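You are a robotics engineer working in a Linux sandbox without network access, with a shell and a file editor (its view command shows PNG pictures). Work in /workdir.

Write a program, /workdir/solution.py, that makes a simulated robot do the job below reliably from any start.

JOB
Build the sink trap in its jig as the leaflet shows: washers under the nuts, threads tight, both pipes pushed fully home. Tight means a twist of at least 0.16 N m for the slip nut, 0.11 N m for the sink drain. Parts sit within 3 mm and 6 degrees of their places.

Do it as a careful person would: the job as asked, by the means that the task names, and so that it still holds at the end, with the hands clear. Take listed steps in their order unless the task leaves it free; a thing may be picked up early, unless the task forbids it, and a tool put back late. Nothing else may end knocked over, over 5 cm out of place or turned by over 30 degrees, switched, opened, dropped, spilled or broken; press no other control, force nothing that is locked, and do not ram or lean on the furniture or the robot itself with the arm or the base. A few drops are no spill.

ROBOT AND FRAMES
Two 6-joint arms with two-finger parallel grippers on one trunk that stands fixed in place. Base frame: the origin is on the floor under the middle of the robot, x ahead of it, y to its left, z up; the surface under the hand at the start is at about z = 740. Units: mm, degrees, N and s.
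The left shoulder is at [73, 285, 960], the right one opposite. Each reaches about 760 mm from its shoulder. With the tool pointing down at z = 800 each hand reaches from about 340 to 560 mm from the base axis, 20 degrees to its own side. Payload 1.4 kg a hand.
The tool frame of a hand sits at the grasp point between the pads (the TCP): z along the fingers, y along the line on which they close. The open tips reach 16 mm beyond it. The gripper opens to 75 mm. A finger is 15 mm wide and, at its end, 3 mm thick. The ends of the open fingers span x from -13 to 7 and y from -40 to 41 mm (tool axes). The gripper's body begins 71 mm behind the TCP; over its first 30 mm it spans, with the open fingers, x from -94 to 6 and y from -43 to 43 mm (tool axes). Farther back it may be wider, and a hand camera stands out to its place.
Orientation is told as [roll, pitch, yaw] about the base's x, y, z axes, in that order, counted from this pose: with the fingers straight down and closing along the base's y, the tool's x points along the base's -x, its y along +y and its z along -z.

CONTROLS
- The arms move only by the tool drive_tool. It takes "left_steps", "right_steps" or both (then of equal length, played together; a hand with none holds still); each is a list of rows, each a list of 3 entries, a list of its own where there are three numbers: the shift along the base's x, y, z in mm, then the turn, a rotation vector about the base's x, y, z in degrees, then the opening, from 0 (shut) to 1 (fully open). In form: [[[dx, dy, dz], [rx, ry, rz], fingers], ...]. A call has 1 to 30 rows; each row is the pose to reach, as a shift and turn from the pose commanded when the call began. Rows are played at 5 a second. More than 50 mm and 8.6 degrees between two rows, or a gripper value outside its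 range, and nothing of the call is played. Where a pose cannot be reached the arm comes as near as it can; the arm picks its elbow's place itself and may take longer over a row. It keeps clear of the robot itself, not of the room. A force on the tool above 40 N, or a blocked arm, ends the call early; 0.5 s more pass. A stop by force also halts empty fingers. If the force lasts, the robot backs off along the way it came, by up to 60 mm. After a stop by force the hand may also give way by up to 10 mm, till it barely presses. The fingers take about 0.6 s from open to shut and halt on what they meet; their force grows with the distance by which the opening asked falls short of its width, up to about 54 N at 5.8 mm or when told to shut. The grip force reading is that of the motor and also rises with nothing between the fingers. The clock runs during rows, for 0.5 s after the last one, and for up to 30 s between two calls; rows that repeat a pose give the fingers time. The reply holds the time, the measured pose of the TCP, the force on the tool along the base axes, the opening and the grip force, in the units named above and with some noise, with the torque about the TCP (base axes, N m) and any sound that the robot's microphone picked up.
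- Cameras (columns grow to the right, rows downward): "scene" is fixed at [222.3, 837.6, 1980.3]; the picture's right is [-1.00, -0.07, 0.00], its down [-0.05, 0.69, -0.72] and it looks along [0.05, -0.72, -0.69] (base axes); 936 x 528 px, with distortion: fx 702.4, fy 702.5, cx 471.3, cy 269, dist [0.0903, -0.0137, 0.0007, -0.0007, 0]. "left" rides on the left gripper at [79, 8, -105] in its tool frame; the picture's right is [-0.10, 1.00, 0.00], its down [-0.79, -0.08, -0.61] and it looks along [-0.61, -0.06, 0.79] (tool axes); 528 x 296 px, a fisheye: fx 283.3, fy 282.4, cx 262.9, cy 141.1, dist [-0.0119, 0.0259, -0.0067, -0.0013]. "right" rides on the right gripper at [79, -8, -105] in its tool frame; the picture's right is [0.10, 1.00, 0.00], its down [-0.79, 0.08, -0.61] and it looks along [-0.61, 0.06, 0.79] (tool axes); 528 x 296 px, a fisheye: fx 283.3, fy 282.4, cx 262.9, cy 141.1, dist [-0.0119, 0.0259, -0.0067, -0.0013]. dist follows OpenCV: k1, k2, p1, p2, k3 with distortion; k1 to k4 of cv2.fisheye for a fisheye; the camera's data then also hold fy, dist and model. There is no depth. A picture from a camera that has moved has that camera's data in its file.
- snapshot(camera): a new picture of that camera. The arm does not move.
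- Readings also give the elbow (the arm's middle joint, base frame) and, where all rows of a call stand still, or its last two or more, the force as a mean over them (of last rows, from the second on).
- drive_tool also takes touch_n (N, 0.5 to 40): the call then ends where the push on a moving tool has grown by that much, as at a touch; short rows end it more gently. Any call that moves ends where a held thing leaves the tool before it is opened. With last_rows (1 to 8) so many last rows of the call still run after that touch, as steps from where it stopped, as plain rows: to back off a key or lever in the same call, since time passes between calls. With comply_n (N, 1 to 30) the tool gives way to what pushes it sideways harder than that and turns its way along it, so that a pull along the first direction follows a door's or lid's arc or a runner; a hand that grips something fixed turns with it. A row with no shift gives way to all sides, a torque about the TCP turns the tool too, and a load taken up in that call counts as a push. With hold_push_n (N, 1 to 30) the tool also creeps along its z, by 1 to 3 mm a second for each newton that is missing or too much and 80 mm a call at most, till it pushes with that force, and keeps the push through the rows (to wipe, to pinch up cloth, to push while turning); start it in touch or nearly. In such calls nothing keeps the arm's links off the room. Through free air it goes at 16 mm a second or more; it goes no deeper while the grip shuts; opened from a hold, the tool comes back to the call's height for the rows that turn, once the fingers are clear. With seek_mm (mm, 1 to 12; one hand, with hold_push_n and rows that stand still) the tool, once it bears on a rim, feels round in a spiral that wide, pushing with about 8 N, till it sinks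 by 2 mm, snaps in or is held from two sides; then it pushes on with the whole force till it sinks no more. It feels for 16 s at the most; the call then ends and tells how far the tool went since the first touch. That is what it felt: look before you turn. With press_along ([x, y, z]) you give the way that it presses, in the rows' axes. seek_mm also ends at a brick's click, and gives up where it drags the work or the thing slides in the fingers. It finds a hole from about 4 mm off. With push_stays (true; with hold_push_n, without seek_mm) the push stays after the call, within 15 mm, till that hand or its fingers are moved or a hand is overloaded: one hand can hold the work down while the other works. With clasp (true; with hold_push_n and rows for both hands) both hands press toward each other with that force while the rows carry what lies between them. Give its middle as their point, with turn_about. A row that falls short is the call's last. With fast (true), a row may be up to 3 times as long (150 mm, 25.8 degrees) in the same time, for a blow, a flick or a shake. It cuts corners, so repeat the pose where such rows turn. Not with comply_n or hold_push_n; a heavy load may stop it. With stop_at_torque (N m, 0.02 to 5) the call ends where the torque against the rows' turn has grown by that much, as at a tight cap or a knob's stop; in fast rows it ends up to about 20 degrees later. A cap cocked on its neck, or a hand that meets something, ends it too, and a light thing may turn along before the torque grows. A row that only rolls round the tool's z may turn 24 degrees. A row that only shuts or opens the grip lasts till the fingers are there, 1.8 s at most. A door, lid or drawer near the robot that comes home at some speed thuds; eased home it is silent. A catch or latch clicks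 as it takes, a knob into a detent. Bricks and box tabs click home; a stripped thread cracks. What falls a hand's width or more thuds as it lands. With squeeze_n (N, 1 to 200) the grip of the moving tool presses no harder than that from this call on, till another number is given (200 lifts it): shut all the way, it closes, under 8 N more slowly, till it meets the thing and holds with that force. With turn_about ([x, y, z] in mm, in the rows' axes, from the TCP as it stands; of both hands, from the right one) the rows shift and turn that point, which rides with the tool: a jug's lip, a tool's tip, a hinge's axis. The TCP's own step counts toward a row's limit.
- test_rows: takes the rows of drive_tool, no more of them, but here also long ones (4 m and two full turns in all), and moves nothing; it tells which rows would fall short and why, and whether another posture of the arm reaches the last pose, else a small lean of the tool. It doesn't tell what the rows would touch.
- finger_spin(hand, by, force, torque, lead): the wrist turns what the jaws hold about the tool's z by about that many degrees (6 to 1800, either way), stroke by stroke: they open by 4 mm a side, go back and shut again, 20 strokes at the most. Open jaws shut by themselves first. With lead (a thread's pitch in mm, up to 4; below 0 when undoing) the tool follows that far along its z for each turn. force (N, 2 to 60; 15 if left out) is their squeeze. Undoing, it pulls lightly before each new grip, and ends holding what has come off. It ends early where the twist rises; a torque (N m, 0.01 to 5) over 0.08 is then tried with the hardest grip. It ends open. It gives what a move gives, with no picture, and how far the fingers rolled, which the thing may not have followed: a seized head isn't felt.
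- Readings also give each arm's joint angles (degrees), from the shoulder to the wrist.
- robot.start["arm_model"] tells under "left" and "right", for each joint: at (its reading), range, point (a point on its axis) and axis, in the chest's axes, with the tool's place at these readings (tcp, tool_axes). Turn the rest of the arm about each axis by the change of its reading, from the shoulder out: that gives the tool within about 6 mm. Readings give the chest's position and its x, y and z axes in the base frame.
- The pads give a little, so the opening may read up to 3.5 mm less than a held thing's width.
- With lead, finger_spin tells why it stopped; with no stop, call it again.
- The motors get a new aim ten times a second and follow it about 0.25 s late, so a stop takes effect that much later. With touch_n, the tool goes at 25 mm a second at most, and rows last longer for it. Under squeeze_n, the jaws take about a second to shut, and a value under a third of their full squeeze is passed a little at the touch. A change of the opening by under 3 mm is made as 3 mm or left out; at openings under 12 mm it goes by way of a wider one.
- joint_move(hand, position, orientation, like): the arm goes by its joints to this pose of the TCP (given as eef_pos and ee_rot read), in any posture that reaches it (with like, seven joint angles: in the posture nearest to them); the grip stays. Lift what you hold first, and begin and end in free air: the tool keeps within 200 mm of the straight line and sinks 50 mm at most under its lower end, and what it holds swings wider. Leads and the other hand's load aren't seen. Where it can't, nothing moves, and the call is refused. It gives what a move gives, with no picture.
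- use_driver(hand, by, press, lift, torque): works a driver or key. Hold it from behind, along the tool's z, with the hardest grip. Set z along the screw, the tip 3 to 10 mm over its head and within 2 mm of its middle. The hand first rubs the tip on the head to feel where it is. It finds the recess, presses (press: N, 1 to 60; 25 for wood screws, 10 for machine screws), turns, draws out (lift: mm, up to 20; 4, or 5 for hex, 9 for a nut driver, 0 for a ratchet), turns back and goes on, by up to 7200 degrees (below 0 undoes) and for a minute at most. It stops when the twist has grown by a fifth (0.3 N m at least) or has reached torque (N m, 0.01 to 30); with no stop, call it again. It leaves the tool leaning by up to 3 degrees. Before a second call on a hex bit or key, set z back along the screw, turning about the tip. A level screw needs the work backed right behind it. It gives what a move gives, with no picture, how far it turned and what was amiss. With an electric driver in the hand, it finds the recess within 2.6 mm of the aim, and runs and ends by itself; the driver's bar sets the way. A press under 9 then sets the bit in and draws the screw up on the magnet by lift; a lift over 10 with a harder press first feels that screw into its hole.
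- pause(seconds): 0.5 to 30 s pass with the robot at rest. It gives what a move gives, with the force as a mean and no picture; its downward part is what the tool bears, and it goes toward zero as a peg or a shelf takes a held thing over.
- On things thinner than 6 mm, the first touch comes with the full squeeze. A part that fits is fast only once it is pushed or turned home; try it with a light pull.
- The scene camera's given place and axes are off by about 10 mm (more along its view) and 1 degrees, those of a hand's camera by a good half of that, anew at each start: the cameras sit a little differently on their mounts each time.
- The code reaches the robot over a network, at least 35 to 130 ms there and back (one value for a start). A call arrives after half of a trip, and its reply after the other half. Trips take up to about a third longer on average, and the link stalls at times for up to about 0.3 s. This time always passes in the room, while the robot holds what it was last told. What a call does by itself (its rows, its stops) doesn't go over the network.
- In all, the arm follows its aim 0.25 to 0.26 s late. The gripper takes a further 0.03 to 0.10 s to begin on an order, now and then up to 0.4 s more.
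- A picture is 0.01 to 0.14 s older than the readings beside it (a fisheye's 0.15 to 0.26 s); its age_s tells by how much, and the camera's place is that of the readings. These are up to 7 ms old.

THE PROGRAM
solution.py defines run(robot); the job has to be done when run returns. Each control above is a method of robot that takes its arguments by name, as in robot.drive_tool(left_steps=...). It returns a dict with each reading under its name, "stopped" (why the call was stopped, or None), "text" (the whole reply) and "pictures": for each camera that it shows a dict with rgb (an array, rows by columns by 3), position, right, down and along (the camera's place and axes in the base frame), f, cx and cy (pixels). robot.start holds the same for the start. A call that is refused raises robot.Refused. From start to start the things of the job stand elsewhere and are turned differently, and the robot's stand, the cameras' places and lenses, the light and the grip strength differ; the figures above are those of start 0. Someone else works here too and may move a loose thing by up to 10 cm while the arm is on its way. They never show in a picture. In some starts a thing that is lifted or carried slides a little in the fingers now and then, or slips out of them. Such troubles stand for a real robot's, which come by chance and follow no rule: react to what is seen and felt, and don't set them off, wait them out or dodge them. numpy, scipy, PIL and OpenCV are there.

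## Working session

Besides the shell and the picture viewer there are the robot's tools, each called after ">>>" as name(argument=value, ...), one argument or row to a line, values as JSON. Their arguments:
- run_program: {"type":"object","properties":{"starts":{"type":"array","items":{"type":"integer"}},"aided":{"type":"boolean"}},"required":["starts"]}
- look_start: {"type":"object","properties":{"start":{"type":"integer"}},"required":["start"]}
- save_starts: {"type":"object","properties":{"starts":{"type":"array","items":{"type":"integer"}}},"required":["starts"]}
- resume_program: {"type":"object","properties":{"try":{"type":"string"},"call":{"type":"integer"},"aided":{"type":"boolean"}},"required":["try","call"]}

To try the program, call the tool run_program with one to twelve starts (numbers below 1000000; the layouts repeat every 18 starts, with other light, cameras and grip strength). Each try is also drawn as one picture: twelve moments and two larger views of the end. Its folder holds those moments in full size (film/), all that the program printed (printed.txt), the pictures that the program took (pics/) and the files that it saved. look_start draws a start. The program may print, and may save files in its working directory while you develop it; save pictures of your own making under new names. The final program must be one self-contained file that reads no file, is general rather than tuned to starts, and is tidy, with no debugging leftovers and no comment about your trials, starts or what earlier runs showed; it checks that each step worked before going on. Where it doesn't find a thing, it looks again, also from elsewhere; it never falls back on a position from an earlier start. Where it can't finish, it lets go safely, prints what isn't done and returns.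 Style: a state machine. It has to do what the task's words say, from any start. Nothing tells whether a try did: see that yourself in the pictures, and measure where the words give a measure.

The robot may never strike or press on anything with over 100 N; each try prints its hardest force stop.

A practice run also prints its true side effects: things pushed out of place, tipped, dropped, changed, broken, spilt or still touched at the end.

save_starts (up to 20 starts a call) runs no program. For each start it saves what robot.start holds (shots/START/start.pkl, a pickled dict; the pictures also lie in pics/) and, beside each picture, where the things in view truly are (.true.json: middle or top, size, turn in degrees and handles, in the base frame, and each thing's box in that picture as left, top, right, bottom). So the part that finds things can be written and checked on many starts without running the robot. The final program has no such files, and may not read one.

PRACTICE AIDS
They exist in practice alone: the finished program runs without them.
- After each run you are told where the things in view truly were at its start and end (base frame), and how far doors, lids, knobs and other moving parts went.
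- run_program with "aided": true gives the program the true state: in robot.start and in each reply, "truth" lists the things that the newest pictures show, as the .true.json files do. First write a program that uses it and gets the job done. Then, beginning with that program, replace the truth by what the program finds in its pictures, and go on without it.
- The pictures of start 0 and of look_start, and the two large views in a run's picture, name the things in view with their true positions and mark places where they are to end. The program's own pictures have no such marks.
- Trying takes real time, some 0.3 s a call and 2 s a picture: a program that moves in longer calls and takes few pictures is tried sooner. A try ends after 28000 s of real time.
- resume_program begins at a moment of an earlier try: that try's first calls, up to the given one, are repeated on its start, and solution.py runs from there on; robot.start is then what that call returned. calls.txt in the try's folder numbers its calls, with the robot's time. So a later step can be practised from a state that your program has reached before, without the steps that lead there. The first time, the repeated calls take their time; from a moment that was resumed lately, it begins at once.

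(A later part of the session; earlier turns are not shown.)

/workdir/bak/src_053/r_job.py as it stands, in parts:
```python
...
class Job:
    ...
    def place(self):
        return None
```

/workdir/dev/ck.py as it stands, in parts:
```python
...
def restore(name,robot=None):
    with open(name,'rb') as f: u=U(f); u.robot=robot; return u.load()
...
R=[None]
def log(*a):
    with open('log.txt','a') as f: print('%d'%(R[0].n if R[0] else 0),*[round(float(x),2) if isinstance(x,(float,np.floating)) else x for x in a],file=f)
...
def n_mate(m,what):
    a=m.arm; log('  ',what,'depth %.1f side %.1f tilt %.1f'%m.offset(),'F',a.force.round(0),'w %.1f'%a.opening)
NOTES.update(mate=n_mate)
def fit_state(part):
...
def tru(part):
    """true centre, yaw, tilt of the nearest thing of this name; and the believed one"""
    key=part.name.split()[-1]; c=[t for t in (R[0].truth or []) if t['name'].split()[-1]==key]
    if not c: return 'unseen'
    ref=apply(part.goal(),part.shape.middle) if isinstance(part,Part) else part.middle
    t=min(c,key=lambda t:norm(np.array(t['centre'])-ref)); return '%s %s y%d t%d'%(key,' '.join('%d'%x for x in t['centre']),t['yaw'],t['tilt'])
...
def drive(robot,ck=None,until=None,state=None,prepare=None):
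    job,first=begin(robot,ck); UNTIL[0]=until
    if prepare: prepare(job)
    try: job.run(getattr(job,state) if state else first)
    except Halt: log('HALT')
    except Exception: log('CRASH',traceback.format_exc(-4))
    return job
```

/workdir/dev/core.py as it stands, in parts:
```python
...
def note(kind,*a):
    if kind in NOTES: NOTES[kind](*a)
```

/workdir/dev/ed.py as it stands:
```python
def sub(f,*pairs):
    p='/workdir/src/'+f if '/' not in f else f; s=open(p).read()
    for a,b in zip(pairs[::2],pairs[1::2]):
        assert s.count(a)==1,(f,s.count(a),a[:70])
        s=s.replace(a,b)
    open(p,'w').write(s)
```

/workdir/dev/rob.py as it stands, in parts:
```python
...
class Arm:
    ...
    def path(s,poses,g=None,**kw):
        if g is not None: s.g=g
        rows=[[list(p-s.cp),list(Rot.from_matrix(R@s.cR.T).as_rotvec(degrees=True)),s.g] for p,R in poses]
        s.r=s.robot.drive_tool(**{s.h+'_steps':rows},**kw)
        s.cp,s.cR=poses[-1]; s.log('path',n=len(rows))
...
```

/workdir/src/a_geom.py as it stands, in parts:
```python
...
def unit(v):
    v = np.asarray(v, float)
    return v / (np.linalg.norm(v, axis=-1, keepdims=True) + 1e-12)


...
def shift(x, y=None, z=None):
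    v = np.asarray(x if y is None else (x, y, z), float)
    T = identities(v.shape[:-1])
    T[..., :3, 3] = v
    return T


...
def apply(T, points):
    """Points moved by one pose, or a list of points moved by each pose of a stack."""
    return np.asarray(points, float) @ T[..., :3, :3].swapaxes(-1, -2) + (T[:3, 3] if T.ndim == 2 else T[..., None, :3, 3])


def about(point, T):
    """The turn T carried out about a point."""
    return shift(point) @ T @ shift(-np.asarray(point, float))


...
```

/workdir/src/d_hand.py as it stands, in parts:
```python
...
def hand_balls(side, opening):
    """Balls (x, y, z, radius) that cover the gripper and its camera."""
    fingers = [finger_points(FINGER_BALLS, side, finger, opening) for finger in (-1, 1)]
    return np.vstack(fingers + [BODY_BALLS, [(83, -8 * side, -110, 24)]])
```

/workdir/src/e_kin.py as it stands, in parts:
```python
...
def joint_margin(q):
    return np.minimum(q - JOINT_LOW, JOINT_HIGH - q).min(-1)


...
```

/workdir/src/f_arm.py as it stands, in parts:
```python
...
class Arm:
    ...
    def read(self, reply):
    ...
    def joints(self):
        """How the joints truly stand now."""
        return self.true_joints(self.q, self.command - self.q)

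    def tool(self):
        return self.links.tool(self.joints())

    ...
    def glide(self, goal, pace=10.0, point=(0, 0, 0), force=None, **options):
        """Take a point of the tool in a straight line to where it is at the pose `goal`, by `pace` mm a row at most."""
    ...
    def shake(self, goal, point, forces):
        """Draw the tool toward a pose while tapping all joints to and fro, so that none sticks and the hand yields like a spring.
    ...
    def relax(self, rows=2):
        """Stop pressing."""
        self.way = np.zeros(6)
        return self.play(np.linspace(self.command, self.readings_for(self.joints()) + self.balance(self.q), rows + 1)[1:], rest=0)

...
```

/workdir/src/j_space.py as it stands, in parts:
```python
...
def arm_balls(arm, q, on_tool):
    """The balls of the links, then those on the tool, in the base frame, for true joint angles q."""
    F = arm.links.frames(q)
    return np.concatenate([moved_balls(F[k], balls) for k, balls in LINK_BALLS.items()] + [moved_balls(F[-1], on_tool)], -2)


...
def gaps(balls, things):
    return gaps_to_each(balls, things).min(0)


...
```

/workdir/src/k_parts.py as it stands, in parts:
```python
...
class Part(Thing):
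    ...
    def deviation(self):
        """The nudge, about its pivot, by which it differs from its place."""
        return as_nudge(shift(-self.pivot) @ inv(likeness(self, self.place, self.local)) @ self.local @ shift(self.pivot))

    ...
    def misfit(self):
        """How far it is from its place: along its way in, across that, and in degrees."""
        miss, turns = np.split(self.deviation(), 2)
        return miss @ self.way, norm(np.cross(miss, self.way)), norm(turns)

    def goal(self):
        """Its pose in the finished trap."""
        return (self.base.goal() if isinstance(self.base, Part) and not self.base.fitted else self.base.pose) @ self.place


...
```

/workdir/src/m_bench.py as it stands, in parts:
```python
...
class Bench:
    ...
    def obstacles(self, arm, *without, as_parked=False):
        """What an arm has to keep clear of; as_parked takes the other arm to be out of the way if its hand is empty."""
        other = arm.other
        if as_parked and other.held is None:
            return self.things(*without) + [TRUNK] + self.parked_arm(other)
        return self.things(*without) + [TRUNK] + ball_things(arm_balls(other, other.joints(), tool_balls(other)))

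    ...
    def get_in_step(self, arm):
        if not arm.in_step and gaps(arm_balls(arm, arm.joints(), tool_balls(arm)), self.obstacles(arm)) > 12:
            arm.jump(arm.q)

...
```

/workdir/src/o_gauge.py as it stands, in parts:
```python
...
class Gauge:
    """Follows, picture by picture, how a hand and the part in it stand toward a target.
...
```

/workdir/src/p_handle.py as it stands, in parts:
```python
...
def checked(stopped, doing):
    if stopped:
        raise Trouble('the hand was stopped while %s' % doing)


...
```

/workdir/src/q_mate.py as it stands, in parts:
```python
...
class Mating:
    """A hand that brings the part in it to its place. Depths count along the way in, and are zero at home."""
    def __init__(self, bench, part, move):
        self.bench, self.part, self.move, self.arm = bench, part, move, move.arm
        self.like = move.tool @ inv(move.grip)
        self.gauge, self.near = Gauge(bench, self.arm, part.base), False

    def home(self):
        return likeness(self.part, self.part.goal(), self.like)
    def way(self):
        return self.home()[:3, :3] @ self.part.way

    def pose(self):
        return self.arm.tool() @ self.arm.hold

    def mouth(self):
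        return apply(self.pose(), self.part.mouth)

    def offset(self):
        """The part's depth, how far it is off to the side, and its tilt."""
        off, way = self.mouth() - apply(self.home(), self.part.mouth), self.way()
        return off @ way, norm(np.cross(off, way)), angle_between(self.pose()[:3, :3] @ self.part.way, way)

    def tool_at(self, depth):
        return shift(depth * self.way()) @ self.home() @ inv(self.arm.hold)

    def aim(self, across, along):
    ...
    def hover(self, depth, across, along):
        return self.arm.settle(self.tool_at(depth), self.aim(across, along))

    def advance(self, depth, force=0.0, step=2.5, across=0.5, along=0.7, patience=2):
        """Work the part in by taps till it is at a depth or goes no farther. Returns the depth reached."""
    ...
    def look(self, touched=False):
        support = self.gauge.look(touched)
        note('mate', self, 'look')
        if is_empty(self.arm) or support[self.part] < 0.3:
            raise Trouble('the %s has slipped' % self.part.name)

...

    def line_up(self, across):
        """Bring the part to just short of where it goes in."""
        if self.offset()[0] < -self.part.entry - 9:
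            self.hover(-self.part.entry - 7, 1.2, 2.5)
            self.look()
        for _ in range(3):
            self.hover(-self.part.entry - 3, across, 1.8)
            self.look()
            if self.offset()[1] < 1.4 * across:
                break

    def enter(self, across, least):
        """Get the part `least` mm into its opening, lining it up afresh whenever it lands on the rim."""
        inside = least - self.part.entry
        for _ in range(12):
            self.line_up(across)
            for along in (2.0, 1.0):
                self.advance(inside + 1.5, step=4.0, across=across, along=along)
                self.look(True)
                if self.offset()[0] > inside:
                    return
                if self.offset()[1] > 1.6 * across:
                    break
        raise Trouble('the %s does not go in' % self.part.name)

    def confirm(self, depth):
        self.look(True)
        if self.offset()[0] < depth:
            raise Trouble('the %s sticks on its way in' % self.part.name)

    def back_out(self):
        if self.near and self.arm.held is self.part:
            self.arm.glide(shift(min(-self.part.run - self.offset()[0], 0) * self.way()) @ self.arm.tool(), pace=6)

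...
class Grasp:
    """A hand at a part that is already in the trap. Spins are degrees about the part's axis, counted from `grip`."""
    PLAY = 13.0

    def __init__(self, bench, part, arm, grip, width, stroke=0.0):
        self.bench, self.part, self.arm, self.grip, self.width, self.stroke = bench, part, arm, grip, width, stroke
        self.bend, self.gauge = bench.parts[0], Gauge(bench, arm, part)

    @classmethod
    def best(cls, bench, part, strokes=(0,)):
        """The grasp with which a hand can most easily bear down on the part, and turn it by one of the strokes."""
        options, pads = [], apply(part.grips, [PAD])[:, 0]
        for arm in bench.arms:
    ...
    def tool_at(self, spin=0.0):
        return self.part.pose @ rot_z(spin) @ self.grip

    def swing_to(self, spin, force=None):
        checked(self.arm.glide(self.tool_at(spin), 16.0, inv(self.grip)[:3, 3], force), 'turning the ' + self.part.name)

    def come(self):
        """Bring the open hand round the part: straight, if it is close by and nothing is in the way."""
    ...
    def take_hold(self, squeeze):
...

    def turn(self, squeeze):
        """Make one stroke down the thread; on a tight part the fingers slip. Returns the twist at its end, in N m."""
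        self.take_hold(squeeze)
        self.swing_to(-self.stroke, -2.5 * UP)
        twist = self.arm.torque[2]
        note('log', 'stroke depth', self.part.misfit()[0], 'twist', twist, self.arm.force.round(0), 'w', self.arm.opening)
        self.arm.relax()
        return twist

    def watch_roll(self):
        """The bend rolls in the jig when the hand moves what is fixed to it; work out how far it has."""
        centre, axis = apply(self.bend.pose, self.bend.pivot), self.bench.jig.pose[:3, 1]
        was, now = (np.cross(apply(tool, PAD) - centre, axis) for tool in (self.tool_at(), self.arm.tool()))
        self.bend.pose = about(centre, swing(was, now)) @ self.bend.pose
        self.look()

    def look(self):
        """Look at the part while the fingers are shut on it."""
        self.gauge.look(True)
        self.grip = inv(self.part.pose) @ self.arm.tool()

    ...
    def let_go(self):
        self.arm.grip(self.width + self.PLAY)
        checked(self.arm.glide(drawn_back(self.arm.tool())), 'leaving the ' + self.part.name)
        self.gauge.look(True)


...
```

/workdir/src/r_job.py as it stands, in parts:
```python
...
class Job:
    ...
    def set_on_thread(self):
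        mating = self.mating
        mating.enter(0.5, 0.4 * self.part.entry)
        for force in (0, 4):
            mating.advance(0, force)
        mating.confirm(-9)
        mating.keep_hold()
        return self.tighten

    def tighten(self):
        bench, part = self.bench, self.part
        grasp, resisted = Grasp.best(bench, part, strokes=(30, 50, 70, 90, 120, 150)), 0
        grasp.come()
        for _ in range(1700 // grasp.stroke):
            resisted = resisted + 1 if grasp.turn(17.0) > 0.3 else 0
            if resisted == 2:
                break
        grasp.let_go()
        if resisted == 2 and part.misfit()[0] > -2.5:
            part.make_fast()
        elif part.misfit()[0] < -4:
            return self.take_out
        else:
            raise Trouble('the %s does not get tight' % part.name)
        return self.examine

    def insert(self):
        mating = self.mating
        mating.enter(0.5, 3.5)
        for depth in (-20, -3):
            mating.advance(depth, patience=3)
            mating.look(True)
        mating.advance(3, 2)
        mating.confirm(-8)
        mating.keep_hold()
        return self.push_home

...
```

```bash
cd /workdir/dev; python - <<'E'
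from ed import sub
sub('q_mate.py','''        self.gauge, self.near = Gauge(bench, self.arm, part.base), False
''','''        self.gauge, self.near = Gauge(bench, self.arm, part.base), False
        self.aside, self.slant = np.zeros(3), IDENTITY
''','''apply(self.home(), self.part.mouth), self.way()
''','''apply(self.home(), self.part.mouth) - self.aside, self.way()
''','''        return shift(depth * self.way()) @ self.home() @ inv(self.arm.hold)
''','''        """The tool's pose with the part at a depth, set aside and slanted as is wanted at present."""
        home = self.home()
        return shift(depth * self.way() + self.aside) @ about(apply(home, self.part.mouth), self.slant) @ home @ inv(self.arm.hold)
''','def line_up(self, across):','def line_up(self, across, short=3.0):','-self.part.entry - 9:','-self.part.entry - short - 6:',
'self.hover(-self.part.entry - 7,','self.hover(-self.part.entry - short - 4,','self.hover(-self.part.entry - 3,','self.hover(-self.part.entry - short,',
'''opening, lining it up afresh whenever it lands on the rim."""
        inside = least - self.part.entry
        for _ in range(12):
''','''opening. Whenever it lands on the rim, try a little to one side."""
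        inside = least - self.part.entry
        sideways = unit(np.cross(self.way(), self.mouth() - (self.arm.tool() @ self.arm.seat)[:3, 3]))
        for ahead, beside in ((0, 0), (0, 0), (1, 0), (-1, 0), (0, 0.7), (0, -0.7), (1.8, 0), (-1.8, 0), (1, 0.7), (-1, -0.7), (1, -0.7), (-1, 0.7)):
            self.aside = ahead * np.cross(self.way(), sideways) + beside * sideways
''','''    def confirm(self, depth):
''','''    def work_in(self):
        """Get a pipe through nut and washer, which leave it less play than the camera can make out.

        It is set down leaning outward, so that one edge dips into the nut, and is then rubbed outward till that edge
        meets the wall of the hole. Under its push the bend rolls outward to its stop, and stays there.
        """
        arm, bend, side = self.arm, self.part.base, np.sign(self.part.place[0, 3])
        outward, sideways = side * bend.goal()[:3, 0], side * bend.goal()[:3, 1]
        self.aside, self.slant = -2.5 * outward, turn((ROLL + 5 - side * bend.deviation()[4]) * sideways)
        self.line_up(1.0, 6.0)
        self.advance(3 - self.part.entry, step=4.0, across=1.0, along=1.5)
        self.look(True)
        self.aside, depth, idle = np.zeros(3), self.offset()[0], 0
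        while depth < -5 and idle < 5:
            self.slant = turn(np.interp(depth, (-32, -26, -20), (5, 2.5, -1.5)) * sideways)
            rolled = about(apply(bend.pose, bend.pivot), turn((ROLL - side * bend.deviation()[4]) * sideways))
            rubs = (0, 2, 4, 4, 0) if idle == 0 else (-2, -3, -3, 2, 4, 4, 0)
            forces = [(3 + idle * 0.7) * self.way() + (depth < -21 or idle > 0) * rub * outward for rub in rubs]
            checked(arm.shake(rolled @ self.tool_at(depth + 8), self.mouth(), forces), 'fitting the ' + self.part.name)
            self.look(True)
            depth, idle = self.offset()[0], 0 if self.offset()[0] > depth + 2 else idle + 1
        self.slant = IDENTITY

    def confirm(self, depth):
''','''    PLAY = 13.0
''','''    PLAY = 13.0
    TIGHT = 0.28  # N m, as read with the friction of the joints
''')
s=open('../src/q_mate.py').read(); a=s.index('    def turn(self, squeeze):'); b=s.index('    def watch_roll')
open('../src/q_mate.py','w').write(s[:a]+'''    def turn(self, stroke):
        """Make one stroke down the thread, with a squeeze under which the fingers slip on a tight part.

        Returns whether the part has resisted like a tight one.
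        """
        self.take_hold(17.0)
        for spin in np.linspace(0, -stroke, (stroke + 49) // 50 + 1)[1:]:
            self.swing_to(spin, -2.5 * UP)
            resisted = self.arm.torque[2] > self.TIGHT
            note('log', 'stroke', spin, 'depth', self.part.misfit()[0], 'twist', self.arm.torque[2], 'w', self.arm.opening)
            if resisted:
                break
        self.arm.relax()
        return resisted

'''+s[b:])
sub('r_job.py','''        grasp, resisted = Grasp.best(bench, part, strokes=(30, 50, 70, 90, 120, 150)), 0
        grasp.come()
        for _ in range(1700 // grasp.stroke):
            resisted = resisted + 1 if grasp.turn(17.0) > 0.3 else 0
            if resisted == 2:
                break
        grasp.let_go()
        if resisted == 2 and part.misfit()[0] > -2.5:
''','''        grasp, resisted = Grasp.best(bench, part, strokes=(30, 50, 70, 90, 120, 150)), []
        grasp.come()
        while len(resisted) < 1700 / grasp.stroke + 2 and sum(resisted[-4:]) < 2:
            resisted.append(grasp.turn(25 if any(resisted[-2:]) else grasp.stroke))
        grasp.let_go()
        if sum(resisted[-4:]) == 2 and part.misfit()[0] > -2.5:
''','''        mating.enter(0.5, 3.5)
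        for depth in (-20, -3):
            mating.advance(depth, patience=3)
            mating.look(True)
        mating.advance(3, 2)
        mating.confirm(-8)
''','''        mating.work_in()
        mating.confirm(-8)
''','mating.enter(0.5, 0.4 * self.part.entry)','mating.enter(0.5, self.part.entry - 8.6)')
sub('/workdir/dev/ck.py',"'F',a.force.round(0),'w %.1f'%a.opening)","'F',a.force.round(0),'roll %.1f'%m.bench.parts[0].deviation()[4])",
"NOTES.update(mate=n_mate)","NOTES.update(mate=n_mate,path=lambda a,p,room,slope:slope<.15 and log('  path',a.name,len(p),room,slope))")
E
cat > exp.py <<'E'
from ck import *
rng=np.random.default_rng(1)
def trial(job,k,err=1.5,tilt=1.5,press=True):
    b,part=job.bench,job.part; m=job.mating; arm=m.arm; bend=b.parts[0]
    if press:   # roll the bend the other way
        other=apply(bend.pose,(WALL_MOUTH if part.place[0,3]<0 else SINK_MOUTH)+9*UP)+8*bend.pose[:3,1]
        arm.glide(m.tool_at(-65)); T=shift(other+12*UP-m.mouth())@arm.tool()
        if joint_margin(arm.links.joints(T))>5 and gaps(arm_balls(arm,arm.links.joints(shift(-20*UP)@T),hand_balls(arm.side,32)),b.obstacles(arm))>3:
            arm.glide(shift(16*UP)@T); arm.glide(shift(-20*UP)@T,pace=5); arm.glide(shift(16*UP)@T); arm.glide(m.tool_at(-65))
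        arm.glide(m.tool_at(-52)); m.look(True)
    a=rng.uniform(0,6.28); e=err*np.array([np.cos(a),np.sin(a),0]); a=rng.uniform(0,6.28); t=tilt*np.array([np.cos(a),np.sin(a),0])
    plain=Mating.tool_at; plain_off=Mating.offset
    def biased(s,depth):
        T=plain(s,depth); return shift(e)@about(apply(T@arm.hold,part.mouth),turn(t))@T
    log('TRIAL',k,'err',(e@b.jig.pose[:3,:3]).round(1)[:2],'tilt',(t@b.jig.pose[:3,:3]).round(1)[:2],'t=%.0f'%R[0].last['time'])
    Mating.tool_at=biased
    try: m.work_in()
    except Trouble as x: log('TROUBLE',x)
    finally: Mating.tool_at=plain
    log('RESULT',k,'depth %.1f side %.1f tilt %.1f'%m.offset(),'t=%.0f'%R[0].last['time'],tru(bend))
    m.aside,m.slant=np.zeros(3),IDENTITY
    arm.relax(); m.back_out(); b.get_in_step(arm); m.look(True)
def hook(job,trials,done=[]):
    def until(job,name):
        if name=='insert' and job.part not in done:
            done.append(job.part)
            for k,kw in enumerate(trials): trial(job,k,**kw)
        return job.troubles[job.part]>2
    return until
E
cat > ../solution.py <<'E'
import sys; sys.path.insert(0,'/workdir/dev')
from exp import *
def run(robot):
    u=hook(None,[dict(err=0,tilt=0,press=False),dict(press=False),dict(press=False),dict(),dict(),dict(err=2.5,press=False)])
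    drive(robot,('059_start23',CALL),until=lambda j,s:u(j,s) or (s=='plan' and j.part.how==SLID_ON))
E
ls ../runs/059_start23 | grep "^ck_[56]"; cat > t_mock.py <<'E'
"""dry run against an ideal robot with stale pictures, to catch slips of the pen"""
from exp import *
class Mock:
    Refused=KeyError
    def __init__(s,start,job=None): s.start=start
E
python -c "
from exp import *
job=restore('/workdir/runs/059_start23/ck_588_plan.pkl')[0]
print([p.done for p in job.bench.parts])"
```

```text
ck_588_choose.pkl
ck_588_examine.pkl
ck_588_look_for_thread.pkl
ck_588_plan.pkl
ck_597_handle.pkl
ck_597_plan.pkl
ck_610_handle.pkl
ck_610_plan.pkl
ck_618_handle.pkl
ck_618_plan.pkl
ck_633_bring.pkl
ck_633_plan.pkl
ck_637_insert.pkl
ck_67_take_stock.pkl
[True, True, True, True, True, False, False, False, False, False, False]
```

```bash
cd /workdir; cat solution.py; echo ------; cat dev/exp.py; echo ------; cat dev/ck.py; wc -l src/*; nproc; free -g
```

```text
import sys; sys.path.insert(0,'/workdir/dev')
from exp import *
def run(robot):
    u=hook(None,[dict(err=0,tilt=0,press=False),dict(press=False),dict(press=False),dict(),dict(),dict(err=2.5,press=False)])
    drive(robot,('059_start23',CALL),until=lambda j,s:u(j,s) or (s=='plan' and j.part.how==SLID_ON))
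------
from ck import *
rng=np.random.default_rng(1)
def trial(job,k,err=1.5,tilt=1.5,press=True):
    b,part=job.bench,job.part; m=job.mating; arm=m.arm; bend=b.parts[0]
    if press:   # roll the bend the other way
        other=apply(bend.pose,(WALL_MOUTH if part.place[0,3]<0 else SINK_MOUTH)+9*UP)+8*bend.pose[:3,1]
        arm.glide(m.tool_at(-65)); T=shift(other+12*UP-m.mouth())@arm.tool()
        if joint_margin(arm.links.joints(T))>5 and gaps(arm_balls(arm,arm.links.joints(shift(-20*UP)@T),hand_balls(arm.side,32)),b.obstacles(arm))>3:
            arm.glide(shift(16*UP)@T); arm.glide(shift(-20*UP)@T,pace=5); arm.glide(shift(16*UP)@T); arm.glide(m.tool_at(-65))
        arm.glide(m.tool_at(-52)); m.look(True)
    a=rng.uniform(0,6.28); e=err*np.array([np.cos(a),np.sin(a),0]); a=rng.uniform(0,6.28); t=tilt*np.array([np.cos(a),np.sin(a),0])
    plain=Mating.tool_at; plain_off=Mating.offset
    def biased(s,depth):
        T=plain(s,depth); return shift(e)@about(apply(T@arm.hold,part.mouth),turn(t))@T
    log('TRIAL',k,'err',(e@b.jig.pose[:3,:3]).round(1)[:2],'tilt',(t@b.jig.pose[:3,:3]).round(1)[:2],'t=%.0f'%R[0].last['time'])
    Mating.tool_at=biased
    try: m.work_in()
    except Trouble as x: log('TROUBLE',x)
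    finally: Mating.tool_at=plain
    log('RESULT',k,'depth %.1f side %.1f tilt %.1f'%m.offset(),'t=%.0f'%R[0].last['time'],tru(bend))
    m.aside,m.slant=np.zeros(3),IDENTITY
    arm.relax(); m.back_out(); b.get_in_step(arm); m.look(True)
def hook(job,trials,done=[]):
    def until(job,name):
        if name=='insert' and job.part not in done:
            done.append(job.part)
            for k,kw in enumerate(trials): trial(job,k,**kw)
        return job.troubles[job.part]>2
    return until
------
from core import *
import io,sys,core,traceback
SH={k:v for k,v in globals().items() if isinstance(v,Shape)}
class P(pickle.Pickler):
    def persistent_id(s,o):
        if o is s.robot: return 'robot'
        if isinstance(o,Shape): return next((k for k,v in SH.items() if v is o),None)
class Gone: pass
class U(pickle.Unpickler):
    def find_class(s,m,n):
        try: return super().find_class(m,n)
        except AttributeError: return Gone
    def persistent_load(s,k): return s.robot if k=='robot' else SH[k]
def save(o,robot,name):
    with open(name,'wb') as f: p=P(f); p.robot=robot; p.dump(o)
def restore(name,robot=None):
    with open(name,'rb') as f: u=U(f); u.robot=robot; return u.load()
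class Proxy:
    def __init__(s,robot,n=0): s.r,s.n,s.start,s.Refused,s.last,s.truth=robot,n,robot.start,robot.Refused,robot.start,None
    def __getattr__(s,k):
        def f(**a):
            s.n+=1; r=getattr(s.r,k)(**a)
            if k!='snapshot': s.last=r
            if r.get('truth'): s.truth=r['truth']
            if r.get('stopped'): log('STOPPED',k,r['stopped'])
            for key in r:
                if 'out of reach' in key: log('REACH',key,r[key])
                if 'sound' in key.lower() or 'heard' in key.lower(): log('SOUND',key,r[key])
            return r
        return f
R=[None]
def log(*a):
    with open('log.txt','a') as f: print('%d'%(R[0].n if R[0] else 0),*[round(float(x),2) if isinstance(x,(float,np.floating)) else x for x in a],file=f)
def desc(m):
    if m.kind=='pass': return 'pass>%s z%d'%(m.arm.name[0],apply(m.grip,PAD)[2])
    return '%s %s z%d t%d j3=%d o%d'%(m.kind,m.arm.name[0],apply(m.grip,PAD)[2],angle_between(m.tool[:3,2],-UP),m.arm.links.joints(m.tool)[2],m.opening-m.width)
def n_gauge(g,pic,outs,poses,x):
    log('#gauge',g.arm.name[0],' '.join('%s %.2f/%d'%(t.name.split()[-1],s,o.count) for (t,s),o in zip(g.support.items(),outs)),'drift',x[:6].round(1),*[w for t,v in zip(g.doubts,x[6:].reshape(-1,6)) for w in (t.name.split()[-1],v.round(1))])
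    os.makedirs('g',exist_ok=True); c=copy.copy(pic); c.arm=None
    with open('g/%d.pkl'%(R[0].n if R[0] else 0),'wb') as f: pickle.dump((c,[(t.name,T) for t,T in zip(g.support,poses)]),f)
    cv2.imwrite('g/%d.jpg'%(R[0].n if R[0] else 0),draw(pic,list(zip(outs,poses)),3,box=((263,120),300,230))[...,::-1])
def n_spotted(p,s,T,pic):
    log('  spotted',p.name,s,difference(p.pose@shift(p.shape.middle),T@shift(p.shape.middle)).round(1))
    os.makedirs('g',exist_ok=True); c=copy.copy(pic); c.arm=None; U=inv(pic.pose)@T
    with open('g/%d.pkl'%R[0].n,'wb') as f: pickle.dump((c,[('before',inv(pic.pose)@p.pose),(p.name,U)]),f)
    cv2.imwrite('g/%d.jpg'%R[0].n,draw(pic,[(Outline(pic,p.shape,U),U)],3,box=((263,120),300,230))[...,::-1])
NOTES.update(gauge=n_gauge,reached=lambda a,left,d:log('  reached',left,d.round(1)),closed=lambda a,w:log('  closed',a.opening,w,R[0].last[a.name+'_grip_force']),
    spotted=n_spotted,plan=lambda p,ms:log('PLAN',p.name,' | '.join(map(desc,ms)) if ms else None),log=log)
def checkpoint(job,state):
    keep=job.bench.pictures; job.bench.pictures=keep if state=='take_stock' else []
    save((job,state),R[0],'ck_%d_%s.pkl'%(R[0].n,state)); job.bench.pictures=keep
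def begin(robot,ck=None):
    """ck: (try, call)"""
    if ck is None or 'time' not in robot.start or robot.start['time']==0:
        R[0]=Proxy(robot); job=Job(R[0]); return job,job.survey
    R[0]=Proxy(robot,ck[1]); f=sorted(glob.glob('/workdir/runs/%s*/ck_%d_*.pkl'%ck),key=os.path.getmtime)[-1 if len(ck)<3 else ck[2]]
    job,state=restore(f,R[0]); refresh(job,robot); return job,getattr(job,state,None)
def machine(job,state,until=lambda job,state:False):
    while state:
        checkpoint(job,state.__name__); log('STATE',state.__name__,job.part.name if job.part else '','t=%.0f cpu=%.0f'%(R[0].last.get('time',0),time.process_time()))
        if until(job,state.__name__): return state
        try: state=state()
        except Trouble as e: log('TROUBLE',e); return None
        except Exception: log('CRASH',traceback.format_exc(-3)); return None

def refresh(job,robot):
    """bring a checkpoint up to the present code"""
    b=job.bench; new=Job(Proxy(robot)); nb=new.bench
    for o,n in [(job,new),(b,nb)]+list(zip(b.arms,nb.arms)):
        for k,v in n.__dict__.items(): o.__dict__.setdefault(k,v)
    for o in b.parts:
        if 'pose' in o.__dict__: o.local=o.__dict__.pop('pose'); o.was=o.fitted; o.fitted=False
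    for o in b.parts:
        if o.__dict__.pop('was',False): o.mark(True,o.local)
    m=dict(zip([nb.jig]+nb.parts,[b.jig]+b.parts))
    for o,n in zip(b.parts,nb.parts):
        for k,v in n.__dict__.items():
            if k not in ('pose','local','fitted') and not (k in KEEP and k in o.__dict__): o.__dict__[k]=m.get(v,v) if isinstance(v,Thing) else v
KEEP=('base','done','fast','last_seen','play')
def n_lag(a,slid):
    with open('lag.txt','a') as f: print(a.side,a.held.weight if a.held else -1,*a.q.round(2),*(a.way*slid),*(a.command-a.q).round(2),file=f)
NOTES.update(lag=n_lag)
def n_mate(m,what):
    a=m.arm; log('  ',what,'depth %.1f side %.1f tilt %.1f'%m.offset(),'F',a.force.round(0),'roll %.1f'%m.bench.parts[0].deviation()[4])
NOTES.update(mate=n_mate,path=lambda a,p,room,slope:slope<.15 and log('  path',a.name,len(p),room,slope))
def fit_state(part):
    return as_nudge(inv(likeness(part,part.goal(),part.pose))@part.pose).round(1)

def wrench(a,point,way=0.):
    """force and torque that the tool exerts, from the leads"""
    J=a.links.jacobian(a.joints(),point); A=np.hstack([np.degrees(J[:3].T)/1000,J[3:].T])
    return np.linalg.solve(A,STIFFNESS*(a.command-a.q-a.balance(a.q)-way*a.band(a.q)))

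def tru(part):
    """true centre, yaw, tilt of the nearest thing of this name; and the believed one"""
    key=part.name.split()[-1]; c=[t for t in (R[0].truth or []) if t['name'].split()[-1]==key]
    if not c: return 'unseen'
    ref=apply(part.goal(),part.shape.middle) if isinstance(part,Part) else part.middle
    t=min(c,key=lambda t:norm(np.array(t['centre'])-ref)); return '%s %s y%d t%d'%(key,' '.join('%d'%x for x in t['centre']),t['yaw'],t['tilt'])
def lead_read(a):
    r=R[0].last; J=a.links.jacobian(a.q,a.links.tool(a.q)[:3,3])
    return -(np.degrees(np.array(r[a.name+'_contact_force'])@J[:3])/1000+np.array(r[a.name+'_torque'])@J[3:])/STIFFNESS

NOTES.update(released=lambda m,s:log('  released',s,fit_state(m.part),tru(m.part)))
def auto(robot,run):
    """the checkpoint of that run whose time is the robot's"""
    t=robot.start.get('time',0); best=None
    for d in glob.glob('/workdir/runs/%s*'%run):
        if not os.path.exists(d+'/calls.txt') or os.path.abspath(d)==os.getcwd(): continue
        for l in open(d+'/calls.txt'):
            w=l.split()
            if len(w)>2 and w[0].isdigit() and abs(float(w[1])-t)<.3 and glob.glob('%s/ck_%s_*'%(d,w[0])): best=(os.path.basename(d),int(w[0]))
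    return best

class Halt(BaseException): pass
UNTIL=[None]
def n_state(job,state):
    name=state.__name__; checkpoint(job,name)
    log('STATE',name,job.part.name if job.part else '','t=%.0f cpu=%.0f'%(R[0].last.get('time',0),time.process_time()))
    if UNTIL[0] and UNTIL[0](job,name): raise Halt
def n_stock(b):
    log('STOCK',' '.join('%s:%s'%(p.name.split()[-1][:5],'?' if p.pose is None else '%d,%d,%d/%d'%(*p.middle,angle_between(p.pose[:3,2],UP))) for p in [b.board]+b.parts if not getattr(p,'fitted',0)))
NOTES.update(state=n_state,stock=n_stock,watched=lambda p,n:log('#watched',n,fit_state(p)),
    examined=lambda p:log('EXAMINED',p.name,'%.1f %.1f %.1f'%p.misfit(),'bend',fit_state(p.base if 0 else next(q for q in [p,getattr(p,'base',0),getattr(p.base,'base',0),getattr(getattr(p.base,'base',0),'base',0)] if q.name=='trap bend')),tru(p)))
def drive(robot,ck=None,until=None,state=None,prepare=None):
    job,first=begin(robot,ck); UNTIL[0]=until
    if prepare: prepare(job)
    try: job.run(getattr(job,state) if state else first)
    except Halt: log('HALT')
    except Exception: log('CRASH',traceback.format_exc(-4))
    return job
   148 src/a_geom.py
   188 src/b_shapes.py
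   266 src/c_vision.py
    57 src/d_hand.py
    83 src/e_kin.py
   281 src/f_arm.py
    67 src/g_models.py
   108 src/h_calibrate.py
   224 src/i_find.py
   141 src/j_space.py
   116 src/k_parts.py
   366 src/m_bench.py
   171 src/n_route.py
    91 src/o_gauge.py
   171 src/p_handle.py
   336 src/q_mate.py
   280 src/r_job.py
  3094 total
2
               total        used        free      shared  buff/cache   available
Mem:               3           0           3           0           0           3
Swap:              0           0           0
```

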